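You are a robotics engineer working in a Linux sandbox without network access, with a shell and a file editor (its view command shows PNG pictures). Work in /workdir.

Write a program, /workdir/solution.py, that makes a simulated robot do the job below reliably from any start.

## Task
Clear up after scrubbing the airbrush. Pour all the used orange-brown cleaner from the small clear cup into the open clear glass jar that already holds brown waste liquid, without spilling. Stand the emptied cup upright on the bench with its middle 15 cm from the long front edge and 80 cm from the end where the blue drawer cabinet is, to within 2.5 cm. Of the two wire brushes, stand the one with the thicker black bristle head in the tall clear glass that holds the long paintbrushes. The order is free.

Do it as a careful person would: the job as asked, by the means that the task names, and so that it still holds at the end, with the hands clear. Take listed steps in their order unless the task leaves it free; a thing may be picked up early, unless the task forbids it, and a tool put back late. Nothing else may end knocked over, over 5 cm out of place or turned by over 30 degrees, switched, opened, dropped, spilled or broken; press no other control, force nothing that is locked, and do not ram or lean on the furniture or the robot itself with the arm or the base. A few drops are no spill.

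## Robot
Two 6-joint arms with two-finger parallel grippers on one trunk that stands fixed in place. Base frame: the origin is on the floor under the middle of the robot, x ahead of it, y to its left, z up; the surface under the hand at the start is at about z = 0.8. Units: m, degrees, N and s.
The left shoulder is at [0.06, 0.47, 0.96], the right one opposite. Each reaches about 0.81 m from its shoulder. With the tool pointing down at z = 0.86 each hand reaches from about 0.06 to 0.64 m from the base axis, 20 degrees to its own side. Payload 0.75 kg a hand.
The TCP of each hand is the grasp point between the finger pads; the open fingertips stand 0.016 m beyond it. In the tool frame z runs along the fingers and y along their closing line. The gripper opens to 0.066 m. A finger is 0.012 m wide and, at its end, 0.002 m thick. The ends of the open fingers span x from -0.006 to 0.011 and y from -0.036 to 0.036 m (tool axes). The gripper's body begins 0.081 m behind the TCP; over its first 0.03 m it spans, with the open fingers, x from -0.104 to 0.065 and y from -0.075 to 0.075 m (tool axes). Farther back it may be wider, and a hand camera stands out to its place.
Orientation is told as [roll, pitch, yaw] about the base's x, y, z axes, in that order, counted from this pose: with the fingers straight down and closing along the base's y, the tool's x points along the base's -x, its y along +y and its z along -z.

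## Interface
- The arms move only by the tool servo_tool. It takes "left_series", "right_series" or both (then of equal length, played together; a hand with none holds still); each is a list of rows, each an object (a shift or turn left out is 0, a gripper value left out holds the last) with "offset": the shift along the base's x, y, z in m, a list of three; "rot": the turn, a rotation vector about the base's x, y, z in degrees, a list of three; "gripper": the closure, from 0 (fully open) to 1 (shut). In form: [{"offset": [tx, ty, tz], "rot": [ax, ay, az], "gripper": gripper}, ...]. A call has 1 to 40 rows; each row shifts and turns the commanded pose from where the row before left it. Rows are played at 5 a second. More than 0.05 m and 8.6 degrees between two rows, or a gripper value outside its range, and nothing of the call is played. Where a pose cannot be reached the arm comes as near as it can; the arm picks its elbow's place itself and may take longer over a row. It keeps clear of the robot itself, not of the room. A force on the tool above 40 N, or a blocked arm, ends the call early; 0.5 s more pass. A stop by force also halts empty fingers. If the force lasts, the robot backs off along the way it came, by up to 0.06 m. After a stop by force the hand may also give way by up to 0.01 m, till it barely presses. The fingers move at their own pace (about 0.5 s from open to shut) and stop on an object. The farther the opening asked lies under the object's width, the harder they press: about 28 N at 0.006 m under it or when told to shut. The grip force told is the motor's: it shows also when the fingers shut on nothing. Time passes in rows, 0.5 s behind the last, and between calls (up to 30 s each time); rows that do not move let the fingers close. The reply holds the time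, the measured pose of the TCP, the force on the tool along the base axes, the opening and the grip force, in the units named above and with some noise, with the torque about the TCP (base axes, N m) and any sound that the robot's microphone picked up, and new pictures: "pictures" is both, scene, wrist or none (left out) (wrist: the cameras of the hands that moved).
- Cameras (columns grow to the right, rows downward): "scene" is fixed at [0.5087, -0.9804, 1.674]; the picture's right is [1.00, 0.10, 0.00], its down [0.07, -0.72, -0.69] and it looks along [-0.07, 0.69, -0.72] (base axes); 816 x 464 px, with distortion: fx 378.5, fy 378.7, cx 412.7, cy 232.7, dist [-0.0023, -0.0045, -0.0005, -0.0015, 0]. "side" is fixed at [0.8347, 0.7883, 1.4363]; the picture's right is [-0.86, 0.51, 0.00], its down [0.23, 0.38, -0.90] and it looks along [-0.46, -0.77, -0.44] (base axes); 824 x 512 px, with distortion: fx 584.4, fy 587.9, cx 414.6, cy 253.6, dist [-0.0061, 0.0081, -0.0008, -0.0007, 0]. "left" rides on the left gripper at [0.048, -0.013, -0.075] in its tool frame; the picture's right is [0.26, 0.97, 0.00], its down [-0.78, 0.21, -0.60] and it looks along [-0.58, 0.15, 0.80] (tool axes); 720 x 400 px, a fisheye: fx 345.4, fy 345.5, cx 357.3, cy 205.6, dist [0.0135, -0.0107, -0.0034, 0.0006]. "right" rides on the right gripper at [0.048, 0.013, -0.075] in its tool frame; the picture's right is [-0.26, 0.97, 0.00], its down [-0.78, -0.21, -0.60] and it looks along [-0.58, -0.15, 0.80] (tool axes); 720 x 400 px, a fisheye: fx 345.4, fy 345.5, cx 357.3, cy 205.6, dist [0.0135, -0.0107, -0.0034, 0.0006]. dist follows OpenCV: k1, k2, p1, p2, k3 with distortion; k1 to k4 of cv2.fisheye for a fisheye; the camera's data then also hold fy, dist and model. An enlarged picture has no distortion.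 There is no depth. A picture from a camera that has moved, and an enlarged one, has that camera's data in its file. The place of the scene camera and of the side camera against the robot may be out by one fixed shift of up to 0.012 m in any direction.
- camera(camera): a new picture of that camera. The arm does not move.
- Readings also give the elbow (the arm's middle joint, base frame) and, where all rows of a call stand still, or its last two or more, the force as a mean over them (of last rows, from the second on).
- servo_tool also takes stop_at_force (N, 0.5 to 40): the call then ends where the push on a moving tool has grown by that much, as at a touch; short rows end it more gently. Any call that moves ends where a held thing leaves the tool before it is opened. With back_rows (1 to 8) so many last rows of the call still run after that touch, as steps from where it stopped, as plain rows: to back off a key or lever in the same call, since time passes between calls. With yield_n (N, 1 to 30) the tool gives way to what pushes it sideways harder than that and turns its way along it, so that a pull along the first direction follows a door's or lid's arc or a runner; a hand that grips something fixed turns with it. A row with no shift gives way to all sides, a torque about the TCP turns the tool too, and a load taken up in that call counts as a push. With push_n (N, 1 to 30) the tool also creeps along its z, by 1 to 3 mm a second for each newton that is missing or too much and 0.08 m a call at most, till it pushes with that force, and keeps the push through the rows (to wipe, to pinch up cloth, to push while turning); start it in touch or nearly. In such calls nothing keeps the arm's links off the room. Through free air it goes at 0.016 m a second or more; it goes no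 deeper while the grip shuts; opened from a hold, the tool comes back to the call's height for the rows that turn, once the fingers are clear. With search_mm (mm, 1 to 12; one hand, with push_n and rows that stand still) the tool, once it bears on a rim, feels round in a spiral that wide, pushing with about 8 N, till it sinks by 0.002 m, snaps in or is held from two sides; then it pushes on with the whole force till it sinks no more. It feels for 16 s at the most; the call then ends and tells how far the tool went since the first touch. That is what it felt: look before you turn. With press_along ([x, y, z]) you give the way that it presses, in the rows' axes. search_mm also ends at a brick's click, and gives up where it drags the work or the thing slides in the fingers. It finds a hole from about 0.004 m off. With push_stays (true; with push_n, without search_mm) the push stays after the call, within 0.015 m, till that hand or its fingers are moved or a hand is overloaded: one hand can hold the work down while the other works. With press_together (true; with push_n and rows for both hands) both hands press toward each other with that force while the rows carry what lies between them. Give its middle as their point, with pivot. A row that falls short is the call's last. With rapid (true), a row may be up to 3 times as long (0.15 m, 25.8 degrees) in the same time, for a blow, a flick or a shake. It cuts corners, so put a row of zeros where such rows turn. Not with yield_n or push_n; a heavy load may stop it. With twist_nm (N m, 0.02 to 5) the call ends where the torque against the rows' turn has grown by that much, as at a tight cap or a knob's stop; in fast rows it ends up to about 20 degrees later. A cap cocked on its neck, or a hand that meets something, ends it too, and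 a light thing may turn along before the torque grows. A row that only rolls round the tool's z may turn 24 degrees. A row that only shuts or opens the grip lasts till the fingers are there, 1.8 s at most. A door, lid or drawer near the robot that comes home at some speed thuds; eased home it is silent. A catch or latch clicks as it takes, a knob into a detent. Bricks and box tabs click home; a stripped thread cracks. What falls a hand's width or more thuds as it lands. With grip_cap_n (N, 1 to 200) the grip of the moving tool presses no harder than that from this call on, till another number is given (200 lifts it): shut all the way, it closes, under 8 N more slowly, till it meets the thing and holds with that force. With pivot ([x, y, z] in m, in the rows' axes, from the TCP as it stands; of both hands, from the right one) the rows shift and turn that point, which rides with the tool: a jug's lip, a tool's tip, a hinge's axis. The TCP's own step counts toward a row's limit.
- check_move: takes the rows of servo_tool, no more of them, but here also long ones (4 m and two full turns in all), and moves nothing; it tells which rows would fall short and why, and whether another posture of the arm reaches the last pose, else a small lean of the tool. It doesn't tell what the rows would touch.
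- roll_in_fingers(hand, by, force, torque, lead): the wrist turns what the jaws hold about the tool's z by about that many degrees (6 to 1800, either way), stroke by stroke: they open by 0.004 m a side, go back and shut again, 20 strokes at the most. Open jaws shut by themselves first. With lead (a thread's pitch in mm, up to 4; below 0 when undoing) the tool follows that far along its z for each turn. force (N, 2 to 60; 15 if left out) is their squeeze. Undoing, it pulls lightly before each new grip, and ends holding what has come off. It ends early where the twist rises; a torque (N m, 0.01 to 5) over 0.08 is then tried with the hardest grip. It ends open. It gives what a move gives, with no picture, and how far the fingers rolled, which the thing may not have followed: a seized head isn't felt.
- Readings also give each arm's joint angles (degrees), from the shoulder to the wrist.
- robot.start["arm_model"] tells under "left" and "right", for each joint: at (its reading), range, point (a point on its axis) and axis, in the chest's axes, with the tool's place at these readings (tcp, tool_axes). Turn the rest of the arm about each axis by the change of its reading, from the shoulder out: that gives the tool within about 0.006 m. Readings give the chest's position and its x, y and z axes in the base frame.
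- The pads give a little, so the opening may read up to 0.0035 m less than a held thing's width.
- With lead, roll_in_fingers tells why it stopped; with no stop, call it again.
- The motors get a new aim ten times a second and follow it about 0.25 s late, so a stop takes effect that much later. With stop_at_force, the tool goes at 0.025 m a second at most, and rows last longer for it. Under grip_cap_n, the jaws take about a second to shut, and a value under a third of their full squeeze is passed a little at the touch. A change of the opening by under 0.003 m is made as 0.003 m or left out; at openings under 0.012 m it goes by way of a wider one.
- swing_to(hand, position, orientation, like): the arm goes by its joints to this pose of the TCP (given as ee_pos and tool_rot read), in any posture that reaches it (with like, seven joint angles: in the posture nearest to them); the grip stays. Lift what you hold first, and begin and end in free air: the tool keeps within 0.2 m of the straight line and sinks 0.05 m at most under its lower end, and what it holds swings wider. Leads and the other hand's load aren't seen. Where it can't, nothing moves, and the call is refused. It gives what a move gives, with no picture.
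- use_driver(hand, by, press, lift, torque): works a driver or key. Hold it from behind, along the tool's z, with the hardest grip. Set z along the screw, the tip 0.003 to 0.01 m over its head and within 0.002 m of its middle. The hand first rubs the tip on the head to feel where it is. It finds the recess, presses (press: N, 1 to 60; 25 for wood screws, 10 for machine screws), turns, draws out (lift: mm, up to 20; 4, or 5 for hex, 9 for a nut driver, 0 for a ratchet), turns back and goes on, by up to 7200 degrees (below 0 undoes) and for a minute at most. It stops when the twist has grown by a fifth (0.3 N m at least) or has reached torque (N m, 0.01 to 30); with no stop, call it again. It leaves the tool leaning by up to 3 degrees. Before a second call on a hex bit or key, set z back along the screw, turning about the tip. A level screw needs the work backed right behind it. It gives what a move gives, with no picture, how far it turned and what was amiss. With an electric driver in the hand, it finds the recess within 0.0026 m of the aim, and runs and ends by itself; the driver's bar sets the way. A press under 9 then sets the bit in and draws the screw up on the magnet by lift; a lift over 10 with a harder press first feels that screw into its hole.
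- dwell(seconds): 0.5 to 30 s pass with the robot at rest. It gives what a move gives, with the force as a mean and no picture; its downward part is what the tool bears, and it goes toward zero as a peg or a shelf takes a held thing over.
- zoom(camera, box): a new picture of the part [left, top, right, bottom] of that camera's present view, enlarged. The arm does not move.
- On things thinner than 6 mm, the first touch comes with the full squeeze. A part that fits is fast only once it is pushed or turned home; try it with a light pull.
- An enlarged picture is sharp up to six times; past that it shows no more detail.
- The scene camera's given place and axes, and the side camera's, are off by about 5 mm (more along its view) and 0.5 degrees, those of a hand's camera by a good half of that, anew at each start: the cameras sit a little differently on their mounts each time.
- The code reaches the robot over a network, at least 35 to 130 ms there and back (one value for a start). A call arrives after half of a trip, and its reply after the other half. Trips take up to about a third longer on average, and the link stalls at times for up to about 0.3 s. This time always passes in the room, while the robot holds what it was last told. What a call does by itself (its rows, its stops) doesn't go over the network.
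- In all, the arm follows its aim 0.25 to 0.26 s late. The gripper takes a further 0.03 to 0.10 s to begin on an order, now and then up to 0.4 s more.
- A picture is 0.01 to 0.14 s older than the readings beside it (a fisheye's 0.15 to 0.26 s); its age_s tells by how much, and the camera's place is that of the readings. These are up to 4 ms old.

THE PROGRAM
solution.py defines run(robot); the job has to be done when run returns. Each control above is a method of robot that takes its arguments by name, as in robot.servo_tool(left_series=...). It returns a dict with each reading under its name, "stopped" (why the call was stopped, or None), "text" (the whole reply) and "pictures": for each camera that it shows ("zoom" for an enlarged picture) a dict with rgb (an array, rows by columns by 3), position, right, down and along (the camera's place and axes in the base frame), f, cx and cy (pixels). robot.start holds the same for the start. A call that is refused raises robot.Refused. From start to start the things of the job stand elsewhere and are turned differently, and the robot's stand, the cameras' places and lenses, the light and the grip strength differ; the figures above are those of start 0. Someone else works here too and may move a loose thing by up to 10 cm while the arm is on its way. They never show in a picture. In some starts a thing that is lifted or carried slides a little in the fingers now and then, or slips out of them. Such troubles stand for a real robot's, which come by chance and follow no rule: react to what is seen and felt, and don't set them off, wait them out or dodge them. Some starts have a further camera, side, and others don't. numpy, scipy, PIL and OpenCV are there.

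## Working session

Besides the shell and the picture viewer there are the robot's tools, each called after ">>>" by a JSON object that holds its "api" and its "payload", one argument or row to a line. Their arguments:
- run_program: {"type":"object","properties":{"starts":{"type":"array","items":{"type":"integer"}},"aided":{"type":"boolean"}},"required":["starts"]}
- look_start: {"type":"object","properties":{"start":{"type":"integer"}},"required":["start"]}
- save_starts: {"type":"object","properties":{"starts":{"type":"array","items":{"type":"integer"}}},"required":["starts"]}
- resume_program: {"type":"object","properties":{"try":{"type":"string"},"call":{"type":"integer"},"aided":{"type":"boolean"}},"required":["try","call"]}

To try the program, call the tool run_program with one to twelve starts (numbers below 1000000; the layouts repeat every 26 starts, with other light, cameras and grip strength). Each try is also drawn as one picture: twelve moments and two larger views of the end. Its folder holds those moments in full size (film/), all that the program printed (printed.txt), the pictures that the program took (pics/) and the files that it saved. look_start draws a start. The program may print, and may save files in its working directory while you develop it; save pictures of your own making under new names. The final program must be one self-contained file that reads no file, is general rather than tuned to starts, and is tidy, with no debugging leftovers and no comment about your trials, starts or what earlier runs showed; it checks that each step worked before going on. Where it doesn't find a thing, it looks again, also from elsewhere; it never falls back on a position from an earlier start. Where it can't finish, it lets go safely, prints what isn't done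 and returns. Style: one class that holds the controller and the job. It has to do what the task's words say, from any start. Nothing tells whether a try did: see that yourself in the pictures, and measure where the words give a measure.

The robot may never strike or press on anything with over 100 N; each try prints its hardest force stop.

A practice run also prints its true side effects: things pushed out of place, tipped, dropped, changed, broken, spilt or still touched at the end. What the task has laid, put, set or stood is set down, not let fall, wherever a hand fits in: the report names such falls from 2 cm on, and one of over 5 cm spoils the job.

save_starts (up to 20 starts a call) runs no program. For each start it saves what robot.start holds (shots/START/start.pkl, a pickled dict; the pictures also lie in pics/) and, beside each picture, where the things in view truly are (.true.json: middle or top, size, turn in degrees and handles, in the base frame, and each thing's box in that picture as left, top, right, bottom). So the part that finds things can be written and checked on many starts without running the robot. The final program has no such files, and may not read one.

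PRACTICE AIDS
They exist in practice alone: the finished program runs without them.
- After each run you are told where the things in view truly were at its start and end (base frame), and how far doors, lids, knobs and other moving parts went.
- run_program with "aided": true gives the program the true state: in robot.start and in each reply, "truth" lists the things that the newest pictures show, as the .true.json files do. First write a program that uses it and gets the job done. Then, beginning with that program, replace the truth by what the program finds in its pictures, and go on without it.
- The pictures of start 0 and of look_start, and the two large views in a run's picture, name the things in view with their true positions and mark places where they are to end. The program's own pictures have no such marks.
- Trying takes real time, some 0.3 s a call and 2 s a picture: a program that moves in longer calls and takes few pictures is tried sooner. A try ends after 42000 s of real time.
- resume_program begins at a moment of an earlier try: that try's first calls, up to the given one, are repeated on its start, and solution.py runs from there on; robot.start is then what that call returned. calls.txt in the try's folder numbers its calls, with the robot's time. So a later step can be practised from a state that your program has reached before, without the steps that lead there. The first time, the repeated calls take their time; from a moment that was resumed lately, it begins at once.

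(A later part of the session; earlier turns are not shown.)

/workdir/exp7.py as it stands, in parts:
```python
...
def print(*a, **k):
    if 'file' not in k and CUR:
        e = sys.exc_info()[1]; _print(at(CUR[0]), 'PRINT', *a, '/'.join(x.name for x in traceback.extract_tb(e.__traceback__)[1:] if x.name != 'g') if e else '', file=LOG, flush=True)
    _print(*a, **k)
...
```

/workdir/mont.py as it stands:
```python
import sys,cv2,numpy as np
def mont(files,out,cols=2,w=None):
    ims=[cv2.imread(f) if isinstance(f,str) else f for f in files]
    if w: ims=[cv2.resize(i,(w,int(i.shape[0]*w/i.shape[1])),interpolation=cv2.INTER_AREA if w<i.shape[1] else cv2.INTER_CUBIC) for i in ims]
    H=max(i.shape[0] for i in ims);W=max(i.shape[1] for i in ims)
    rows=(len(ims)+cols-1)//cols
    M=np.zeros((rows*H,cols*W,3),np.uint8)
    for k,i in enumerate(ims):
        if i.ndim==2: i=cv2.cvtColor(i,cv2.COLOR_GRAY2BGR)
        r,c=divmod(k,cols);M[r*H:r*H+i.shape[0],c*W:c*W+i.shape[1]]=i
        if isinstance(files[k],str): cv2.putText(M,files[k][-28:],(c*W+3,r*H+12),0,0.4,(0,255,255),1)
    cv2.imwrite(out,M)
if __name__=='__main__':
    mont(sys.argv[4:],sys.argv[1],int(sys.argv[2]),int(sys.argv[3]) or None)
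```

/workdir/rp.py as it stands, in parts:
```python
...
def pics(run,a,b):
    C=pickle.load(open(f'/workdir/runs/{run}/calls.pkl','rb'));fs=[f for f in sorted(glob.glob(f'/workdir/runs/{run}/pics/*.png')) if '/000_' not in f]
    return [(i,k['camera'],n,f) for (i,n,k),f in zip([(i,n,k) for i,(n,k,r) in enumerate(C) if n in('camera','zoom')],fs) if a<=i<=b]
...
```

```bash
cd /workdir && grep -h tips runs/015_start*/log.txt; python3 -c "
from mont import mont
import glob
f=[]
for s in (38,40,41,44,46,50): f+=sorted(glob.glob(f'runs/015_start{s}/tips*.png'))
mont(f,'v/a.png',6,1500)"; cat runs/015_start45/log.txt | cut -c1-260
```

```text
[145 t264] tips 350.64 uncovered 28.3 w 0.0077
[163 t289] tips 204.27 uncovered 24.6 w 0.0077
[147 t271] tips 360.67 uncovered 28.0 w 0.0076
[164 t292] tips 183.38 uncovered 16.4 w 0.0076
[142 t244] tips 339.92 uncovered 20.9 w 0.0076
[158 t260] tips 154.62 uncovered 24.8 w 0.0076
[146 t259] tips 324.21 uncovered 25.8 w 0.0074
[163 t277] tips 166.08 uncovered 12.3 w 0.0074
[142 t252] tips 337.51 uncovered 13.4 w 0.0078
[160 t276] tips 178.45 uncovered 22.0 w 0.0077
[150 t270] tips 394.58 uncovered 32.5 w 0.0078
[167 t290] tips 210.89 uncovered 28.6 w 0.0078
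[229 t392] tips 233.37 uncovered 45.8 w 0.0078
[267 t440] tips 344.88 uncovered 33.3 w 0.0078
[283 t456] tips 212.3 uncovered 17.2 w 0.0078
[345 t557] tips 335.17 uncovered 8.6 w 0.0075
[361 t574] tips 223.26 uncovered 37.5 w 0.0075
[141 t248] tips 221.47 uncovered 27.2 w 0.0075
[160 t274] tips 181.56 uncovered 14.5 w 0.0075
[58 t91] likely jar 18 [ 383. -232.] 0.58 | 18 [ 747. -466.] 0.51 | 18 [ 520. -491.] 0.38 | 18 [744.  75.] 0.32 | 18 [ 789. -214.] 0.28 | 18 [523. -79.] 0.24
[62 t91] examine jar None [ 383. -232.] -> [ 384. -231.] : sc [ 381. -240.] 0.27 | si [ 383. -231.] 0.61 | ri [ 386. -230.] 0.62 | le [ 383. -231.] 0.56
[62 t91] likely glass 18 [399.  34.] 0.38 | 18 [ 742. -461.] 0.30 | 18 [ 518. -488.] 0.24 | 18 [459.  35.] 0.21 | 18 [742.  86.] 0.24 | 18 [ 789. -213.] 0.24
[66 t91] examine glass None [399.  34.] -> [400.  34.] : sc [400.  35.] 0.20 | si [400.  33.] 0.51 | ri [402.  35.] 0.49 | le [400.  34.] 0.58
     sides [-18 -12  -6   0   6  12  18  24  30  36  42  48  78  84  90 102 108 114 120 288 318 324 330 336]
[66 t91] likely cup 18 [ 611. -152.] 0.63 | 18 [760. 194.] 0.43 | 18 [ 718. -249.] 0.39 | 18 [754. -75.] 0.32 | 18 [728.  84.] 0.27 | 18 [ 732. -602.] 0.30
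[70 t91] examine cup None [ 611. -152.] -> [ 612. -153.] : sc [ 610. -154.] 0.54 | si [ 611. -154.] 0.56 | ri [ 614. -152.] 0.52 | le [ 612. -150.] 0.62
[70 t91] likely brush 18 [636. 276.] 0.32 | 18 [ 759. -216.] 0.33 | 18 [635.  15.] 0.34 | 18 [680. 294.] 0.37 | 18 [537.  21.] 0.38 | 18 [640. 464.] 0.26
[74 t91] examine brush None [537.  21.] -> [539.  21.] : sc [539.  15.] 0.47 | si [539.  14.] 0.48 | ri [540.  19.] 0.58 | le [536.  29.] 0.57
     wire 90
[89 t178] examine brush left [539.  21.] -> None : sc [539.  15.] 0.48 | si [538.  15.] 0.48 | ri [538.  20.] 0.58 | le [538.  21.] 0.40
[89 t178] PRINT Trouble: the brush is no longer where it was. stand_brush/fetch_brush/take_brush/confirm
[122 t235] likely brush 8 [635.  15.] 0.43 | 8 [537.  18.] 0.48 | 8 [390. -50.] 0.51 | 8 [647. -42.] 0.28 | 8 [624. -87.] 0.19 | 8 [596. -42.] 0.22
[126 t235] examine brush None [390. -50.] -> None : sc [390. -52.] 0.56 | si [399. -59.] 0.50 | ri [391. -47.] 0.21 | le [374. -66.] 0.00
[130 t235] examine brush None [537.  18.] -> None : sc [538.  13.] 0.42 | si [538.  13.] 0.48 | ri [536.  21.] 0.59 | le [542.  23.] 0.15
[134 t235] examine brush None [635.  15.] -> [636.  10.] : sc [636.  10.] 0.69 | si [637.  10.] 0.56 | ri [631.  13.] 0.47 | le [647.  10.] 0.40
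     wire -74
[134 t235] PRINT Trouble: the brush lies where no hand gets at it. stand_brush/fetch_brush/take_brush/plan_brush_grip/choose
[135 t242] PRINT Trouble: the brush lies where no hand gets at it. stand_brush/fetch_brush/take_brush/plan_brush_grip/choose
[136 t246] PRINT Trouble: the brush lies where no hand gets at it. stand_brush/fetch_brush/take_brush/plan_brush_grip/choose
[137 t249] PRINT Trouble: the brush lies where no hand gets at it. stand_brush/fetch_brush/take_brush/plan_brush_grip/choose
[138 t253] PRINT Trouble: the brush lies where no hand gets at it. stand_brush/fetch_brush/take_brush/plan_brush_grip/choose
[149 t264] examine cup right [ 612. -153.] -> [ 611. -152.] : sc [ 596. -147.] 0.27 | si [ 611. -154.] 0.57 | ri [ 611. -151.] 0.55 | le [ 614. -157.] 0.56
[155 t270] examine cup right [ 611. -152.] -> [ 610. -152.] : sc [ 609. -153.] 0.27 | si [ 611. -154.] 0.54 | ri [ 609. -152.] 0.49 | le [ 613. -158.] 0.57
[164 t284] seized right cup w 0.0365
[165 t284] cup in hand [ 2.  1.  2. 40.  0.] 0.49 floor 0.11 w 0.0365
[171 t288] examine jar right [ 384. -231.] -> [ 383. -233.] : sc [ 383. -232.] 0.61 | si [ 382. -230.] 0.61 | le [ 384. -237.] 0.48
[176 t296] cup in hand [ 2.  1.  1. 40.  0.] 0.51 floor 0.18 w 0.0365
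[179 t296] examine jar right [ 383. -233.] -> [ 383. -233.] : sc [ 382. -233.] 0.61 | si [ 382. -231.] 0.61 | le [ 384. -236.] 0.48
[185 t300] examine jar right [ 383. -233.] -> [ 381. -231.] : sc [ 383. -232.] 0.62 | si [ 383. -231.] 0.56 | ri [ 381. -231.] 0.61 | le [ 385. -237.] 0.44
[191 t315] cup in hand [ 2.  1.  1. 40. -0.] 0.67 floor 0.74 w 0.0365
[198 t329] cup in hand [ 1.  1.  2. 40. -0.] 0.67 floor 0.76 w 0.0365
[202 t335] release right w 0.0365
[213 t349] examine cup right [ 335. -147.] -> [ 334. -149.] : sc [ 335. -151.] 0.65 | si [ 349. -152.] 0.22 | ri [ 334. -149.] 0.85 | le [ 336. -148.] 0.57
[218 t363] PRINT Not done: standing the brush in the glass. 
  err right [-1.6 -0.1  0.2  3.9  2.3 -0.3 -0.3 -0.2 -0. ] [ 0.2  1.5  0.3  0.7  0.4 -0.9]
  err left [ 1.   0.   0.3 -2.2  0.1 -0.7 -0.1  0.2  0. ] [ 1.1  0.7  3.2 -0.4 -0.7 -0.7]
real 861.955361366272 cpu 117.153489435 MB 455.54 goal [ 0.3346 -0.147   0.8   ]
```

View /workdir/v/a.png

```text
read_image /workdir/v/a.png failed: ret.returncode=1, ret.stderr=b'convert: the picture is 9000x7200 pixels; each side may be at most 4096\n'
```

```bash
cd /workdir && python3 -c "
from mont import mont
import glob
f=[]
for s in (38,40,41,44,46,50): f+=sorted(glob.glob(f'runs/015_start{s}/tips*.png'))
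mont(f,'v/a.png',9,170)"; ls runs/015_start38/pics | tr '\n' ' '; cat rp.py; cat mont.py
```

```text
000_left.json 000_left.png 000_right.json 000_right.png 000_scene.json 000_scene.png 000_side.json 000_side.png 003_right.json 003_right.png 008_right.json 008_right.png 012_right.json 012_right.png 020_right.json 020_right.png 025_right.json 025_right.png 030_right.json 030_right.png 035_right.json 035_right.png 039_left.json 039_left.png 044_left.json 044_left.png 048_left.json 048_left.png 056_left.json 056_left.png 061_left.json 061_left.png 066_left.json 066_left.png 071_left.json 071_left.png 072_scene.json 072_scene.png 073_side.json 073_side.png 074_zoom.json 074_zoom.png 076_zoom.json 076_zoom.png 077_zoom.json 077_zoom.png 078_zoom.json 078_zoom.png 079_zoom.json 079_zoom.png 081_zoom.json 081_zoom.png 082_zoom.json 082_zoom.png 083_zoom.json 083_zoom.png 084_zoom.json 084_zoom.png 086_zoom.json 086_zoom.png 087_zoom.json 087_zoom.png 088_zoom.json 088_zoom.png 089_zoom.json 089_zoom.png 090_zoom.json 090_zoom.png 091_zoom.json 091_zoom.png 092_zoom.json 092_zoom.png 095_left.json 095_left.png 103_right.json 103_right.png 106_zoom.json 106_zoom.png 107_zoom.json 107_zoom.png 108_zoom.json 108_zoom.png 109_zoom.json 109_zoom.png 111_zoom.json 111_zoom.png 112_zoom.json 112_zoom.png 113_zoom.json 113_zoom.png 114_zoom.json 114_zoom.png 120_zoom.json 120_zoom.png 139_zoom.json 139_zoom.png 140_zoom.json 140_zoom.png 141_zoom.json 141_zoom.png 142_zoom.json 142_zoom.png 147_right.json 147_right.png 155_left.json 155_left.png 158_zoom.json 158_zoom.png 159_zoom.json 159_zoom.png 160_zoom.json 160_zoom.png 161_zoom.json 161_zoom.png 163_zoom.json 163_zoom.png 164_zoom.json 164_zoom.png 165_zoom.json 165_zoom.png 166_zoom.json 166_zoom.png 172_zoom.json 172_zoom.png 176_right.json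 176_right.png 177_zoom.json 177_zoom.png 178_zoom.json 178_zoom.png 179_zoom.json 179_zoom.png 187_left.json 187_left.png 188_zoom.json 188_zoom.png 189_zoom.json 189_zoom.png 191_zoom.json 191_zoom.png 192_zoom.json 192_zoom.png # replay a recorded dev run offline with that run's own solution.py (or the present one)
import pickle,glob,cv2,os,numpy as np
class Halt(BaseException): pass
class Replay:
    class Refused(Exception): pass
    def __init__(s,run,upto):
        s.C=pickle.load(open(f'/workdir/runs/{run}/calls.pkl','rb'));s.start=s.C[0][2];s.i=0;s.upto=upto
        s.fs=[f for f in sorted(glob.glob(f'/workdir/runs/{run}/pics/*.png')) if '/000_' not in f]
    def __getattr__(s,n):
        def f(**k):
            s.i+=1
            if s.i>s.upto or s.i>=len(s.C): raise Halt()
            m,kk,r=s.C[s.i]
            if m!=n: print('diverged at',s.i,m,n);raise Halt()
            if n in('camera','zoom'): r={**r,'pictures':{c:{**p,'rgb':cv2.imread(s.fs.pop(0))[...,::-1].copy()} for c,p in r['pictures'].items()}}
            return r
        return f
def replay(run,upto=10**9,own=True,hook=None):
    G={'__name__':'sol'};os.chdir('/workdir/v');exec(compile(open(f'/workdir/runs/{run}/solution.py' if own else '/workdir/solution.py').read(),'sol','exec'),G)
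    if hook: hook(G)
    try: G['run'](Replay(run,upto))
    except Halt: pass
    os.chdir('/workdir');return G['CUR'][0],G
def state(run,upto):
    """the controller's state at a call, as an object of the present source"""
    import fake
    f=f'/workdir/runs/{run}/state{upto}.pkl'
    if not os.path.exists(f):
        c,G=replay(run,upto);d=dict(vars(c));d['robot']=d['grains']=d['links']=None;pickle.dump(d,open(f,'wb'))
    c=object.__new__(fake.Cleanup);vars(c).update(pickle.load(open(f,'rb')));return c
def pics(run,a,b):
    C=pickle.load(open(f'/workdir/runs/{run}/calls.pkl','rb'));fs=[f for f in sorted(glob.glob(f'/workdir/runs/{run}/pics/*.png')) if '/000_' not in f]
    return [(i,k['camera'],n,f) for (i,n,k),f in zip([(i,n,k) for i,(n,k,r) in enumerate(C) if n in('camera','zoom')],fs) if a<=i<=b]
if __name__=='__main__':
    import sys
    from mont import mont
    P=pics(sys.argv[1],int(sys.argv[2]),int(sys.argv[3]));P=[p for p in P if not sys.argv[4:] or p[1] in sys.argv[4:]];print([p[:3] for p in P]);mont([p[3] for p in P],'v/a.png',4,460)
import sys,cv2,numpy as np
def mont(files,out,cols=2,w=None):
    ims=[cv2.imread(f) if isinstance(f,str) else f for f in files]
    if w: ims=[cv2.resize(i,(w,int(i.shape[0]*w/i.shape[1])),interpolation=cv2.INTER_AREA if w<i.shape[1] else cv2.INTER_CUBIC) for i in ims]
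    H=max(i.shape[0] for i in ims);W=max(i.shape[1] for i in ims)
    rows=(len(ims)+cols-1)//cols
    M=np.zeros((rows*H,cols*W,3),np.uint8)
    for k,i in enumerate(ims):
        if i.ndim==2: i=cv2.cvtColor(i,cv2.COLOR_GRAY2BGR)
        r,c=divmod(k,cols);M[r*H:r*H+i.shape[0],c*W:c*W+i.shape[1]]=i
        if isinstance(files[k],str): cv2.putText(M,files[k][-28:],(c*W+3,r*H+12),0,0.4,(0,255,255),1)
    cv2.imwrite(out,M)
if __name__=='__main__':
    mont(sys.argv[4:],sys.argv[1],int(sys.argv[2]),int(sys.argv[3]) or None)
```

View /workdir/v/a.png

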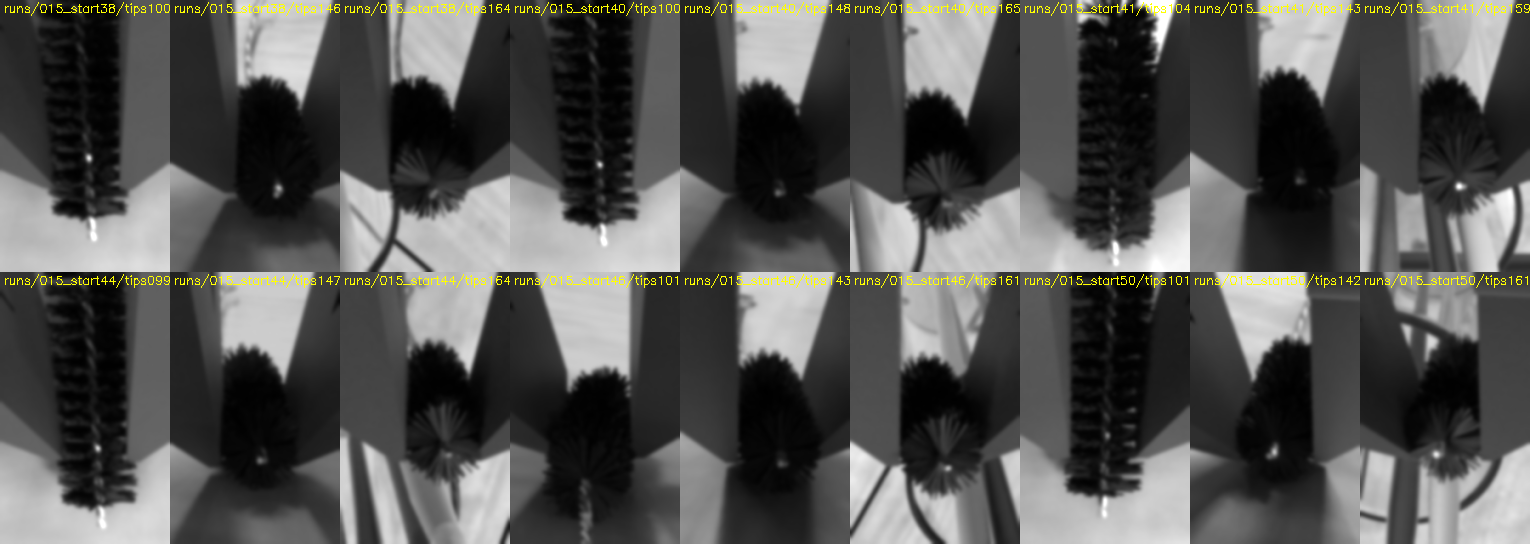

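```bash
cd /workdir && python3 - <<'E'
import cv2,glob,numpy as np
for s in (38,40,41,44,46,47,50):
    o=[]
    for f in sorted(glob.glob(f'runs/015_start{s}/tips*.png')):
        im=cv2.imread(f,0)/200
        p=np.median(im[:160,85:115],1)
        o.append(f"{f[-7:-4]}: "+' '.join(str((p<t).sum()) for t in (.06,.1,.15,.25)))
    print(s,' | '.join(o))
E
python3 - <<'E'
import sys
sys.path.insert(0,'/workdir')
from rp import pics
from mont import mont
P=pics('015_start45',71,74)+pics('015_start45',123,126)+pics('015_start45',131,134)
mont([p[3] for p in P],'/workdir/v/a.png',4,400)
E
```

```text
38 100: 110 153 160 160 | 146: 54 59 60 63 | 164: 55 58 60 61
40 100: 107 158 160 160 | 148: 48 54 57 59 | 165: 42 44 46 48
41 104: 72 119 137 147 | 143: 64 66 67 69 | 159: 34 49 64 66
44 099: 68 138 154 160 | 147: 47 57 63 65 | 164: 65 67 69 71
46 101: 34 36 37 39 | 143: 49 57 58 60 | 161: 51 53 54 55
47 103: 10 152 160 160 | 151: 50 71 77 79 | 168: 95 96 98 100 | 230: 100 152 160 160 | 268: 72 75 76 77 | 284: 86 87 88 90 | 346: 61 69 74 78 | 362: 80 86 88 89
50 101: 99 156 160 160 | 142: 55 65 70 73 | 161: 51 60 69 84
```

View /workdir/v/a.png

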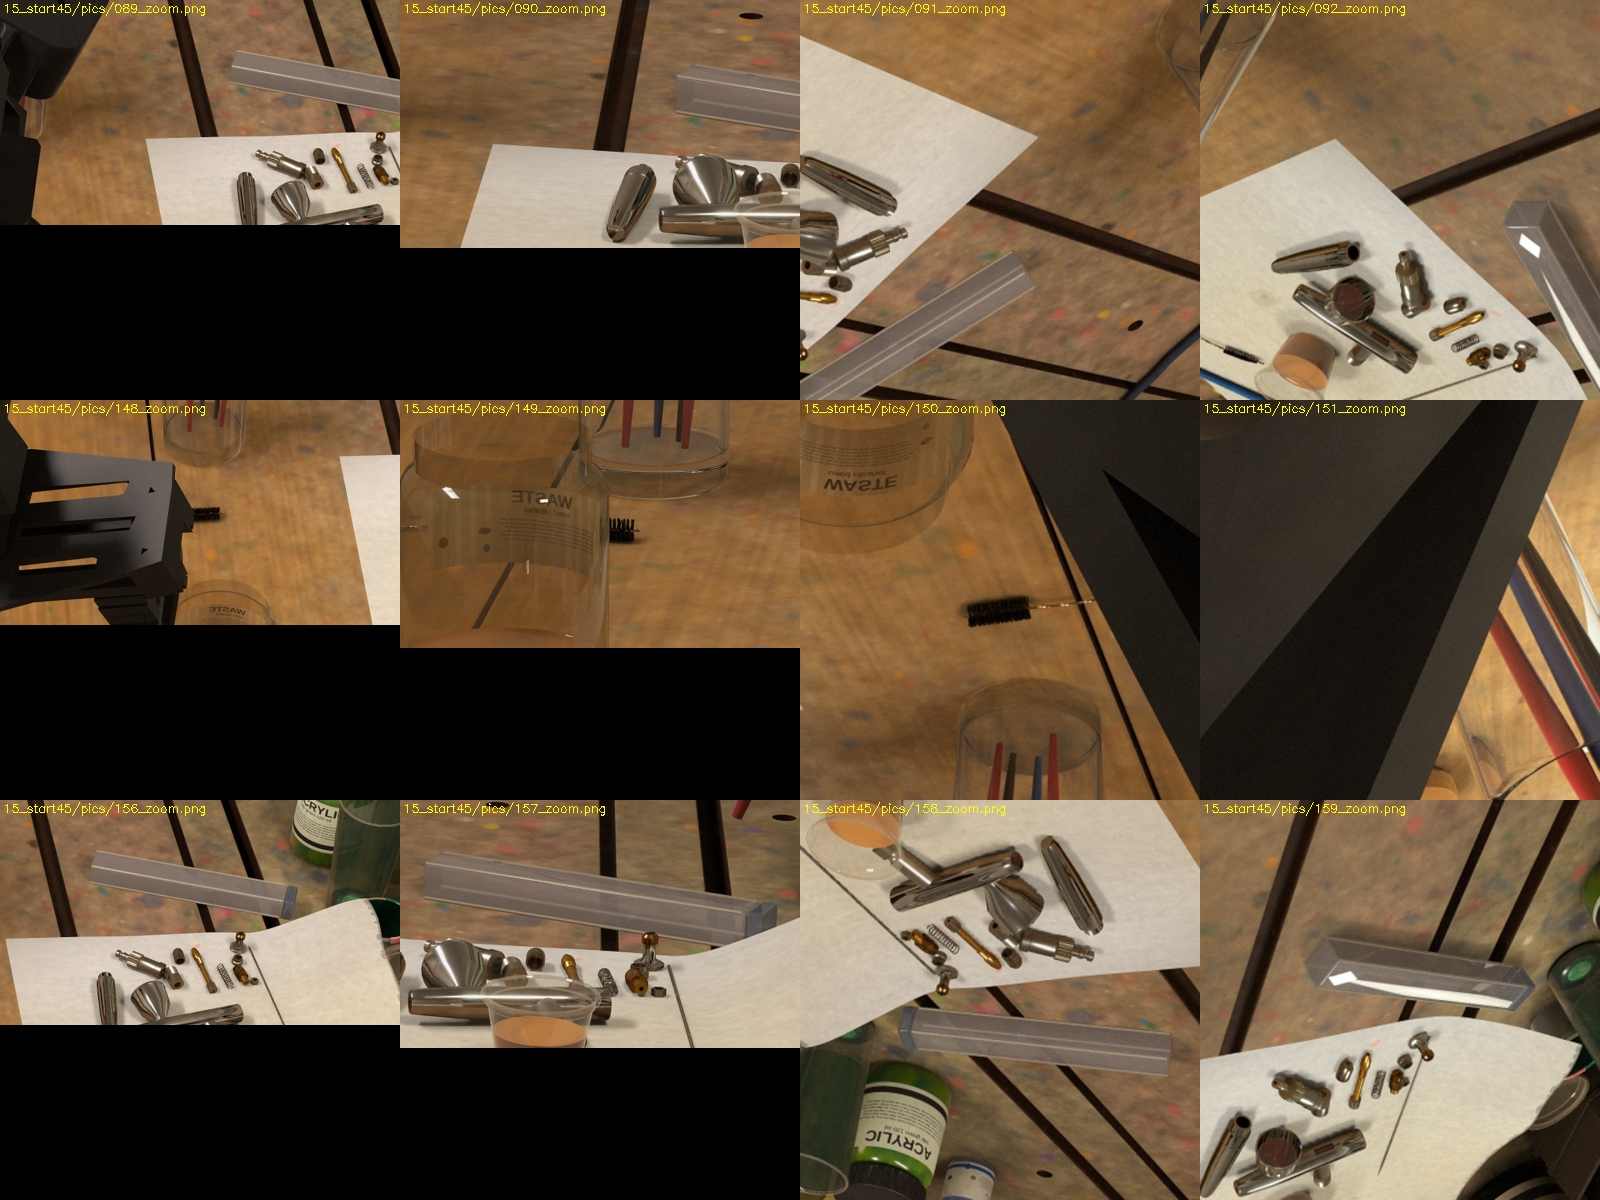

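```bash
cd /workdir; ls runs; ls runs/*/state*.pkl runs/*/calls.pkl | wc -l; cat dev0.py; cat fake.py; nproc; free -g; df -h . | tail -1
```

```text
003_start0
004_start13
004_start4
004_start7
005_start5
006_start0
007_start0
008_start1
008_start16
008_start2
008_start20
008_start3
008_start4
008_start6
008_start8
009_start1
009_start10
009_start16
009_start4
009_start5
009_start7
009_start8
009_start9
010_start8
011_start8
012_start8
014_start37
014_start53
014_start60
014_start68
015_start38
015_start40
015_start41
015_start44
015_start45
015_start46
015_start47
015_start50
32


import pickle, time, sys, traceback
np.set_printoptions(precision=4, suppress=True, linewidth=200)
LOG = open('log.txt', 'w')
def log(*a): print(*a, file=LOG, flush=True)
class Spy:
    def __init__(s, r): s.r = r; s.start = r.start; s.Refused = r.Refused; s.calls = [('start', {}, r.start)]; s.t = 0
    def __getattr__(s, n):
        def f(**k):
            r = getattr(s.r, n)(**k); s.calls.append((n, k, {**r, 'pictures': {c: {**p, 'rgb': None} for c, p in r.get('pictures', {}).items()}})); s.t = r.get('time', s.t)
            if r.get('stopped'): log('   STOP call', len(s.calls) - 1, r['stopped'])
            for l in r['text'].split('\n'):
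                if n in ('servo_tool', 'dwell') and not l.startswith(('left', 'right', 'chest', 'time', 'stop')): log('   TEXT call', len(s.calls) - 1, l[:200])
            return r
        return f
    def truth(s, name):
        for n, k, r in s.calls[::-1]:
            for x in r.get('truth') or []:
                if x['name'] == name: return x
def show(c, h, tag):
    p, R = c.pose(h); r = c.reading
    log(f'{tag} call {len(c.robot.calls)-1} t {r["time"]}', p, 'q', np.round(c.joints(h) / DEG), 'F', r[h + '_wrist_force'], 'w', r[h + '_width'], r[h + '_finger_force'])
def errs(c):
    for h in HANDS: log('  err', h, np.round(c.errors[h][:9] / DEG, 1), np.round(c.errors[h][9:] * 1e3, 1))
def run(robot):
    spy = Spy(robot); t = time.time()
    try: trial(Cleanup(spy), spy)
    except Exception: log(traceback.format_exc()); print(traceback.format_exc()[-400:])
    finally:
        log('real', time.time() - t, 'cpu', time.process_time()); pickle.dump(spy.calls, open('calls.pkl', 'wb'))
import pickle,glob,numpy as np
from types import SimpleNamespace
exec(''.join(open(f).read() for f in sorted(glob.glob('/workdir/src/*.py'))))
np.set_printoptions(precision=4, suppress=True, linewidth=200)
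def shot(s): return Cleanup(SimpleNamespace(start=pickle.load(open(f'/workdir/shots/{s}/start.pkl','rb'))))
2
               total        used        free      shared  buff/cache   available
Mem:               3           0           3           0           0           3
Swap:              0           0           0
/dev/vda        252G  5.3G   76G   7% /
```

```bash
cd /workdir && cat src/b_geometry.py; grep -h -A2 "likely brush" runs/01[345]*/log.txt | cut -c1-200 | head -70
```

```text
# ---------------------------------------------------------------- geometry

def norm(v):
    return np.linalg.norm(v, axis=-1)


def unit(v):
    return v / norm(v)[..., None]


def inv(rot):
    return np.swapaxes(rot, -1, -2)


def apply(rot, v):
    return (rot @ np.asarray(v)[..., None])[..., 0]


def turn(axis, angle):
    """Rotation matrices about one axis, for any number of angles."""
    cross = np.cross(np.eye(3), axis)
    angle = np.asarray(angle, float)[..., None, None]
    return np.eye(3) + np.sin(angle) * cross + (1 - np.cos(angle)) * (cross @ cross)


def from_vector(v):
    return Rotation.from_rotvec(v).as_matrix()


def to_vector(rot):
    return Rotation.from_matrix(rot).as_rotvec()


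def from_axes(axes):
    return Rotation.from_matrix(np.array(axes).T).as_matrix()


def angle_about(axis, u, v):
    return np.arctan2(np.cross(u, v) @ axis, (u * v).sum(-1) - (u @ axis) * (v @ axis))


def aim(heading, tilt=0.0, lean=0.0):
    """A tool that points down, then tilts toward its heading and leans to the left of it."""
    return turn(Z, heading) @ turn(X, lean) @ turn(-Y, tilt) @ np.diag([-1.0, 1.0, -1.0])


def combinations(*values):
    return [v.ravel() for v in np.meshgrid(*values, indexing="ij")]


def box(xs, ys, zs, step):
    return np.transpose(combinations(*[np.linspace(a, b, int(np.ceil((b - a) / step)) + 1) for a, b in (xs, ys, zs)]))


def grid(low, high, step, z=BENCH):
    """Points of a level plane: rows along x, columns along y."""
    x, y = np.meshgrid(np.arange(low[0], high[0], step), np.arange(low[1], high[1], step), indexing="ij")
    return np.stack([x, y, np.full(x.shape, z)], -1)


def hand_shape(opening):
    """Points on the fingers, rail, camera, housing and wrist, in the tool's frame."""
    back, corner, side = combinations(np.linspace(0, 0.076, 16), range(4), [-1, 1])
    front, rear = np.minimum(0.006 + 0.3 * back, 0.026), -np.minimum(0.006 + 0.38 * back, 0.03)
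    thick = np.minimum(0.002 + 0.46 * back, 0.028)
    fingers = FINGERTIP + np.c_[np.choose(corner, [rear, front, front, front - 0.012]),
                                side * (opening / 2 + np.choose(corner, [np.minimum(thick, 0.01), 0, thick, thick])), -back]
    return np.vstack([fingers,
                      box((-0.028, 0.028), (-0.077, 0.077), (-0.108, -0.065), 0.022),
                      box((0.04, 0.067), (-0.025, 0.025), (-0.093, -0.067), 0.02),
                      box((-0.112, -0.03), (-0.025, 0.025), (-0.145, -0.088), 0.03),
                      box((-0.03, 0.03), (-0.03, 0.03), (-0.23, -0.11), 0.04)])


def forward(arm, q):
    """The TCP's place and turn at these joint angles, and each joint's point and axis."""
    rot, shift, points, axes = np.eye(3), np.zeros(3), [], []
    for point, axis, angle in zip(arm.points, arm.axes, np.moveaxis(q - arm.zero, -1, 0)):
        points.append(rot @ point + shift)
        axes.append(rot @ axis)
        step = turn(axis, angle)
        shift, rot = shift + apply(rot, point - step @ point), rot @ step
    return rot @ arm.tcp + shift, rot @ arm.rot, points, axes


def inverse(arm, place, rot):
    """Joint angles for TCP poses, with the elbow up and the wrist bent forward."""
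    axes, (shoulder, elbow, wrist) = arm.axes, arm.points[[1, 2, 4]]
    upper, fore, across, along = elbow - shoulder, wrist - elbow, arm.rot[:, 0], arm.rot[:, 2]
    rest = rot @ arm.rot.T
    reach = place + rest @ (wrist - arm.tcp) - shoulder
    waist = angle_about(axes[0], wrist - shoulder, reach)
    reach = apply(turn(axes[0], -waist), reach)
    cosine = (norm(reach) ** 2 - upper @ upper - fore @ fore) / (2 * norm(upper) * norm(fore))
    bend = np.arccos(np.clip(cosine, -1, 1)) - angle_about(axes[2], upper, fore)
    lift = angle_about(axes[1], upper + turn(axes[2], bend) @ fore, reach)
    rest = inv(turn(axes[0], waist) @ turn(axes[1], lift + bend)) @ rest
    pitch = np.arccos(np.clip(rest @ along @ unit(fore), -1, 1)) - angle_about(axes[4], fore, along)
    twist = angle_about(axes[3], turn(axes[4], pitch) @ along, rest @ along)
    roll = angle_about(axes[5], across, inv(turn(axes[3], twist) @ turn(axes[4], pitch)) @ rest @ across)
    q = arm.zero + np.stack([waist, lift, bend, twist, pitch, roll], -1)
    return (q + np.pi) % (2 * np.pi) - np.pi


def slack(arm, q):
    """How far the nearest joint is from a limit; below zero where a pose is out of reach."""
    return np.minimum(q - arm.limits[:, 0], arm.limits[:, 1] - q).min(-1)


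def strain(q):
    """How far the elbow is stretched into the range where friction makes the arm unsteady."""
    return np.maximum(EASY_ELBOW - q[..., 2], 0)


def passable(arm, path, margin=0.0):
    """Whether paths of joint angles stay within reach and are free of jumps."""
    return (slack(arm, path).min(-1) > margin) & (np.abs(np.diff(path, axis=-2)).max((-1, -2)) < 22 * DEG - margin)


def choose(trouble, merit, *conditions):
    """The number of the best option that meets all conditions."""
    allowed = np.all(conditions, 0)
    if not allowed.any():
        raise RuntimeError(trouble)
    return np.argmax(np.where(allowed, merit, -np.inf))


def stand_off(place, rot, distance):
    """A place on the way to a grip: a little above it and this far back along the fingers."""
    return place + 0.013 * Z - distance * rot[..., 2]


def circle(radius, height, count=24):
    return turn(Z, np.linspace(0, 2 * np.pi, count, endpoint=False)) @ [radius, 0.0, height]


def brush_shape(head, handle):
    """Points along a brush, from its tip to its foot, given the middle of its head and its handle's way."""
    return head + (np.linspace(0, BRUSH_LENGTH, 15)[:, None] - HEAD_LENGTH / 2) * handle


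def paintbrush_radius(height):
    """How far from the glass's axis a paintbrush is that leans on the rim."""
    return 0.024 + 0.115 * (height - GLASS_HEIGHT)


def paintbrush_gap(points, sides):
    """How far points, counted from the glass's foot, are from paintbrushes that lean to these sides."""
    level = np.clip(points[..., 2], 0, PAINTBRUSH_HEIGHT)
    reach = paintbrush_radius(level)
    toward = reduce(np.maximum, (points @ side for side in sides))
    return np.sqrt(np.abs(norm(points - level[..., None] * Z) ** 2 + reach * (reach - 2 * toward))) - 0.004


# ---------------------------------------------------------------- pictures

def project(view, points):
    local = (points - view.place) @ view.rot
    k = view.dist
    if view.fisheye:
        radius = np.hypot(local[..., 0], local[..., 1]) + 1e-12
        angle = np.minimum(np.arctan2(radius, local[..., 2]), 1.5)
        s = angle * angle
        flat = local[..., :2] * (angle * (1 + s * (k[0] + s * (k[1] + s * (k[2] + s * k[3])))) / radius)[..., None]
    else:
        flat = np.clip(local[..., :2] / np.maximum(local[..., 2:], 1e-4), -9, 9)
        if k is not None:
            s = np.minimum((flat ** 2).sum(-1, keepdims=True), 2)
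            skew = np.array([k[3], k[2]])
            flat = flat * (1 + s * (k[0] + s * k[1]) + 2 * (flat @ skew)[..., None]) + s * skew
    return (flat * view.focal + view.centre).astype(np.float32)


def in_picture(view, pixels):
    rows, columns = view.rgb.shape[:2]
    u, v = pixels[..., 0], pixels[..., 1]
    return (u > 1) & (u < columns - 2) & (v > 1) & (v < rows - 2)


def flatten(view, plane):
    """The picture drawn on a grid of points, and which of them it shows."""
    pixels = project(view, plane)
    seen = in_picture(view, pixels)
    image = cv2.remap(view.rgb, pixels, None, cv2.INTER_LINEAR, borderMode=cv2.BORDER_REPLICATE)
    shrink = norm(plane[1, 0] - plane[0, 0]) * view.focal[0] / norm(plane - view.place)
    for factor in (2, 4, 8):
        coarse = seen & (shrink > 0.75 * factor)
        if coarse.any():
            image[coarse] = cv2.remap(blur(view.rgb, 0.4 * factor), pixels, None, cv2.INTER_LINEAR)[coarse]
    if view.free is not None:
        seen &= cv2.remap(view.free, pixels, None, cv2.INTER_NEAREST) > 0
    return image, seen


def blur(image, sigma):
    return cv2.GaussianBlur(image, (0, 0), sigma)


def morph(mask, operation, radius):
    disc = cv2.getStructuringElement(cv2.MORPH_ELLIPSE, (2 * round(radius) + 1,) * 2)
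    return cv2.morphologyEx(mask.astype(np.uint8), operation, disc) > 0


def shades(image):
    """Brightness, redness and yellowness on log scales, so that exposure only shifts them."""
    red, green, blue = np.moveaxis(np.log(image.astype(np.float32) + 12), -1, 0)
    return np.stack([(red + green + blue) / 3, 3 * (red - green), 2 * (green - blue)], -1)


def wooden(image):
    red, green, blue = np.moveaxis(image.astype(np.float32), -1, 0)
    return (red > 75) & (red > 1.8 * blue) & (red > 1.05 * green) & (red < 1.75 * green)


def painted(image):
    """Where a picture has the red, blue or black of a paintbrush's handle."""
    red, green, blue = np.moveaxis(image.astype(np.float32), -1, 0)
    return (red > 1.75 * green) | (blue > 0.95 * green) & (red < 150) | (red < 0.5 * np.percentile(red, 80))


def grain(view, plane):
    """The fine pattern of the bench's top as this picture shows it."""
    step = norm(plane[1, 0] - plane[0, 0])
    image, seen = flatten(view, plane)
    sharp = norm(plane - view.place) ** 2 < 0.007 * view.focal[0] * (view.place[2] - BENCH)
    mask = morph(wooden(image) & seen, cv2.MORPH_CLOSE, 0.008 / step) & seen & sharp
    mask = morph(mask, cv2.MORPH_ERODE, 0.003 / step).astype(np.float32)
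    tones = shades(image) * mask[..., None]
    fine, broad = [blur(tones, sigma) / (blur(mask, sigma)[..., None] + 1e-4) for sigma in (1.1, 5)]
    return Record(pattern=np.tanh((fine - broad) / 0.06) * mask[..., None], mask=mask,
                  view=view, place=view.place, rot=view.rot)


def match_grain(one, other, plane, reach, half=14):
    """Rays of two pictures that meet on the same spots of the bench, or None."""
    step, size = norm(plane[1, 0] - plane[0, 0]), 2 * half + 1
    reach = round(reach / step)
    usable = (cv2.blur(one.mask, (size, size)) > 0.85) & (cv2.blur(other.mask, (size, size)) > 0.6)
    usable = usable[half:-half, half:-half]
    stride = max(8, round(np.sqrt(usable.sum() / 120)))
    padded = cv2.copyMakeBorder(other.pattern, reach, reach, reach, reach, cv2.BORDER_CONSTANT)
    pairs = []
    for i, j in np.argwhere(usable[::stride, ::stride]) * stride:
        fit = cv2.matchTemplate(padded[i:i + size + 2 * reach, j:j + size + 2 * reach],
                                one.pattern[i:i + size, j:j + size], cv2.TM_CCORR_NORMED)
        _, best, _, (b, a) = cv2.minMaxLoc(fit)
        if best < 0.55 or not (0 < a < 2 * reach and 0 < b < 2 * reach):
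            continue
        near = fit[a - 1:a + 2, b - 1:b + 2]
        skew = (near[0, 2] + near[2, 0] - near[2, 2] - near[0, 0]) / 4
        bend = np.array([[2 * best - near[2, 1] - near[0, 1], skew], [skew, 2 * best - near[1, 2] - near[1, 0]]])
        if np.linalg.eigvalsh(bend)[0] > 0.008:
            rest = np.linalg.solve(bend, [near[2, 1] - near[0, 1], near[1, 2] - near[1, 0]]) / 2
            spot = plane[i + half, j + half]
            pairs.append((spot, spot + np.r_[np.array([a, b]) - reach + np.clip(rest, -1, 1), 0] * step))
    if len(pairs) < 12:
        return None
    pairs = np.array(pairs)
    _, agree = cv2.findHomography(pairs[:, 0, :2], pairs[:, 1, :2], cv2.RANSAC, 1.3 * step)
    if agree is None or agree.sum() < max(12, 0.4 * len(pairs)):
        return None
    pairs = pairs[agree.ravel() > 0]
    return [(side.view, (pairs[:, k] - side.place) @ side.rot) for k, side in enumerate((one, other))]


def bench_hits(view, rays):
    """Where rays meet the bench, and how that changes as the camera turns and shifts."""
    rays = rays @ view.rot.T
    reach = rays * (BENCH - view.place[2]) / rays[:, 2:]
    slide = np.eye(3)[:2] - (rays[:, :2] / rays[:, 2:])[..., None] * Z
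    return (view.place + reach)[:, :2], np.concatenate([np.cross(reach[:, None], slide), slide], -1)


[70 t92] likely brush 18 [397. -54.] 0.53 | 18 [650. 259.] 0.29 | 18 [ 642. -284.] 0.37 | 18 [ 544. -271.] 0.40 | 18 [684.   6.] 0.23 | 18 [ 746. -305.] 0.26
[74 t92] examine brush None [397. -54.] -> [398. -53.] : sc [399. -55.] 0.64 | si [398. -51.] 0.83 | ri [397. -55.] 0.78 | le [399. -53.] 0.71
     wire 179
--
[70 t92] likely brush 18 [592.  64.] 0.41 | 18 [445.  -5.] 0.55 | 18 [732.  56.] 0.30 | 18 [689.  60.] 0.32 | 18 [ 686. -235.] 0.38 | 18 [ 590. -221.] 0.40
[74 t92] examine brush None [445.  -5.] -> [445.  -4.] : sc [446.  -3.] 0.76 | si [446.  -9.] 0.73 | ri [445.  -3.] 0.75 | le [446.  -5.] 0.47
     wire 179
--
[70 t90] likely brush 18 [397. -51.] 0.57 | 18 [ 641. -280.] 0.45 | 18 [ 544. -266.] 0.44 | 18 [684.  11.] 0.31 | 18 [544.  19.] 0.39 | 18 [ 550. -462.] 0.31
[74 t90] examine brush None [397. -51.] -> [398. -49.] : sc [396. -50.] 0.76 | si [398. -48.] 0.82 | ri [398. -49.] 0.76 | le [400. -50.] 0.72
     wire 178
--
[70 t92] likely brush 18 [693.  51.] 0.26 | 18 [400.  -6.] 0.49 | 18 [548.  62.] 0.41 | 18 [646.  56.] 0.38 | 18 [ 643. -239.] 0.36 | 18 [693. 318.] 0.32
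[74 t92] examine brush None [400.  -6.] -> [400.  -5.] : sc [385.  10.] 0.32 | si [399.  -7.] 0.82 | ri [398.  -4.] 0.78 | le [406.   2.] 0.50
     wire 177
--
[70 t92] likely brush 18 [436.  -1.] 0.50 | 18 [584.  69.] 0.38 | 18 [ 679. -230.] 0.35 | 18 [ 583. -219.] 0.42 | 18 [599.  -5.] 0.21 | 18 [644.   6.] 0.22
[74 t92] examine brush None [436.  -1.] -> [437.   2.] : sc [439.  -2.] 0.71 | si [436.   2.] 0.81 | ri [437.   6.] 0.75 | le [442.  -2.] 0.43
     wire 180
--
[70 t92] likely brush 18 [444.   1.] 0.53 | 18 [589.  70.] 0.41 | 18 [ 686. -227.] 0.32 | 18 [ 592. -216.] 0.39 | 18 [ 794. -248.] 0.31 | 18 [702.  10.] 0.30
[74 t92] examine brush None [444.   1.] -> [444.  -0.] : sc [446.  -0.] 0.66 | si [443.  -3.] 0.82 | ri [444.  -0.] 0.75 | le [436. -10.] 0.49
     wire 179
--
[70 t89] likely brush 18 [ 751. -243.] 0.32 | 18 [ 646. -224.] 0.35 | 18 [643. 334.] 0.31 | 18 [645.  73.] 0.40 | 18 [564.   0.] 0.27 | 18 [399.   6.] 0.55
[74 t89] examine brush None [399.   6.] -> [400.   4.] : sc [396. -10.] 0.26 | si [401.   2.] 0.75 | ri [401.   7.] 0.78 | le [399.   3.] 0.72
     wire 179
--
[70 t90] likely brush 18 [438.   0.] 0.57 | 18 [682. 319.] 0.27 | 18 [ 683. -230.] 0.32 | 18 [ 588. -414.] 0.25 | 18 [ 587. -218.] 0.40 | 18 [735.  59.] 0.23
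[74 t90] examine brush None [438.   0.] -> [439.   1.] : sc [439.   2.] 0.78 | si [440.  -4.] 0.69 | ri [438.   2.] 0.75 | le [440.  -2.] 0.68
     wire 179
--
[70 t91] likely brush 18 [636. 276.] 0.32 | 18 [ 759. -216.] 0.33 | 18 [635.  15.] 0.34 | 18 [680. 294.] 0.37 | 18 [537.  21.] 0.38 | 18 [640. 464.] 0.26
[74 t91] examine brush None [537.  21.] -> [539.  21.] : sc [539.  15.] 0.47 | si [539.  14.] 0.48 | ri [540.  19.] 0.58 | le [536.  29.] 0.57
     wire 90
--
[122 t235] likely brush 8 [635.  15.] 0.43 | 8 [537.  18.] 0.48 | 8 [390. -50.] 0.51 | 8 [647. -42.] 0.28 | 8 [624. -87.] 0.19 | 8 [596. -42.] 0.22
[126 t235] examine brush None [390. -50.] -> None : sc [390. -52.] 0.56 | si [399. -59.] 0.50 | ri [391. -47.] 0.21 | le [374. -66.] 0.00
[130 t235] examine brush None [537.  18.] -> None : sc [538.  13.] 0.42 | si [538.  13.] 0.48 | ri [536.  21.] 0.59 | le [542.  23.] 0.15
--
[70 t90] likely brush 18 [ 736. -296.] 0.29 | 18 [392. -49.] 0.46 | 18 [539.  20.] 0.39 | 18 [ 634. -279.] 0.39 | 18 [678.  11.] 0.29 | 18 [ 760. -214.] 0.34
[74 t90] examine brush None [392. -49.] -> [392. -50.] : sc [390. -48.] 0.76 | si [393. -52.] 0.74 | ri [393. -49.] 0.76 | le [398. -58.] 0.38
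     wire 177
--
[70 t92] likely brush 18 [ 688. -223.] 0.38 | 18 [445.   4.] 0.46 | 18 [591.  75.] 0.42 | 18 [687. 323.] 0.26 | 18 [725.  66.] 0.23 | 18 [688.  68.] 0.29
[74 t92] examine brush None [445.   4.] -> [445.   6.] : sc [444.   7.] 0.82 | si [447.   3.] 0.73 | ri [447.   7.] 0.74 | le [444.   9.] 0.67
     wire -180
--
[202 t360] likely brush 8 [513. 266.] 0.43 | 8 [466. 165.] 0.04 | 8 [366. 115.] 0.13 | 8 [349. 358.] 0.06 | 8 [296. 310.] 0.06 | 8 [451. 255.] 0.05
[206 t360] examine brush None [513. 266.] -> [514. 267.] : sc [513. 267.] 0.78 | si [516. 260.] 0.74 | ri [514. 270.] 0.74 | le [497. 250.] 0.00
     wire -175
--
[318 t526] likely brush 8 [481. 279.] 0.48 | 8 [464. 163.] 0.04 | 8 [540. 258.] 0.03 | 8 [348. 361.] 0.06 | 8 [507. 267.] 0.04 | 8 [366. 114.] 0.13
[322 t526] examine brush None [481. 279.] -> [482. 281.] : sc [481. 281.] 0.73 | si [484. 276.] 0.81 | ri [482. 285.] 0.79 | le [465. 263.] 0.00
     wire -88
--
[70 t90] likely brush 18 [ 687. -234.] 0.41 | 18 [737.  56.] 0.29 | 18 [449.  -2.] 0.51 | 18 [692.  61.] 0.32 | 18 [609. -11.] 0.29 | 18 [594.  66.] 0.40
[74 t90] examine brush None [449.  -2.] -> [449.  -0.] : sc [449.  -4.] 0.71 | si [448.   0.] 0.84 | ri [451.   1.] 0.75 | le [447.   8.] 0.60
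     wire 177
```

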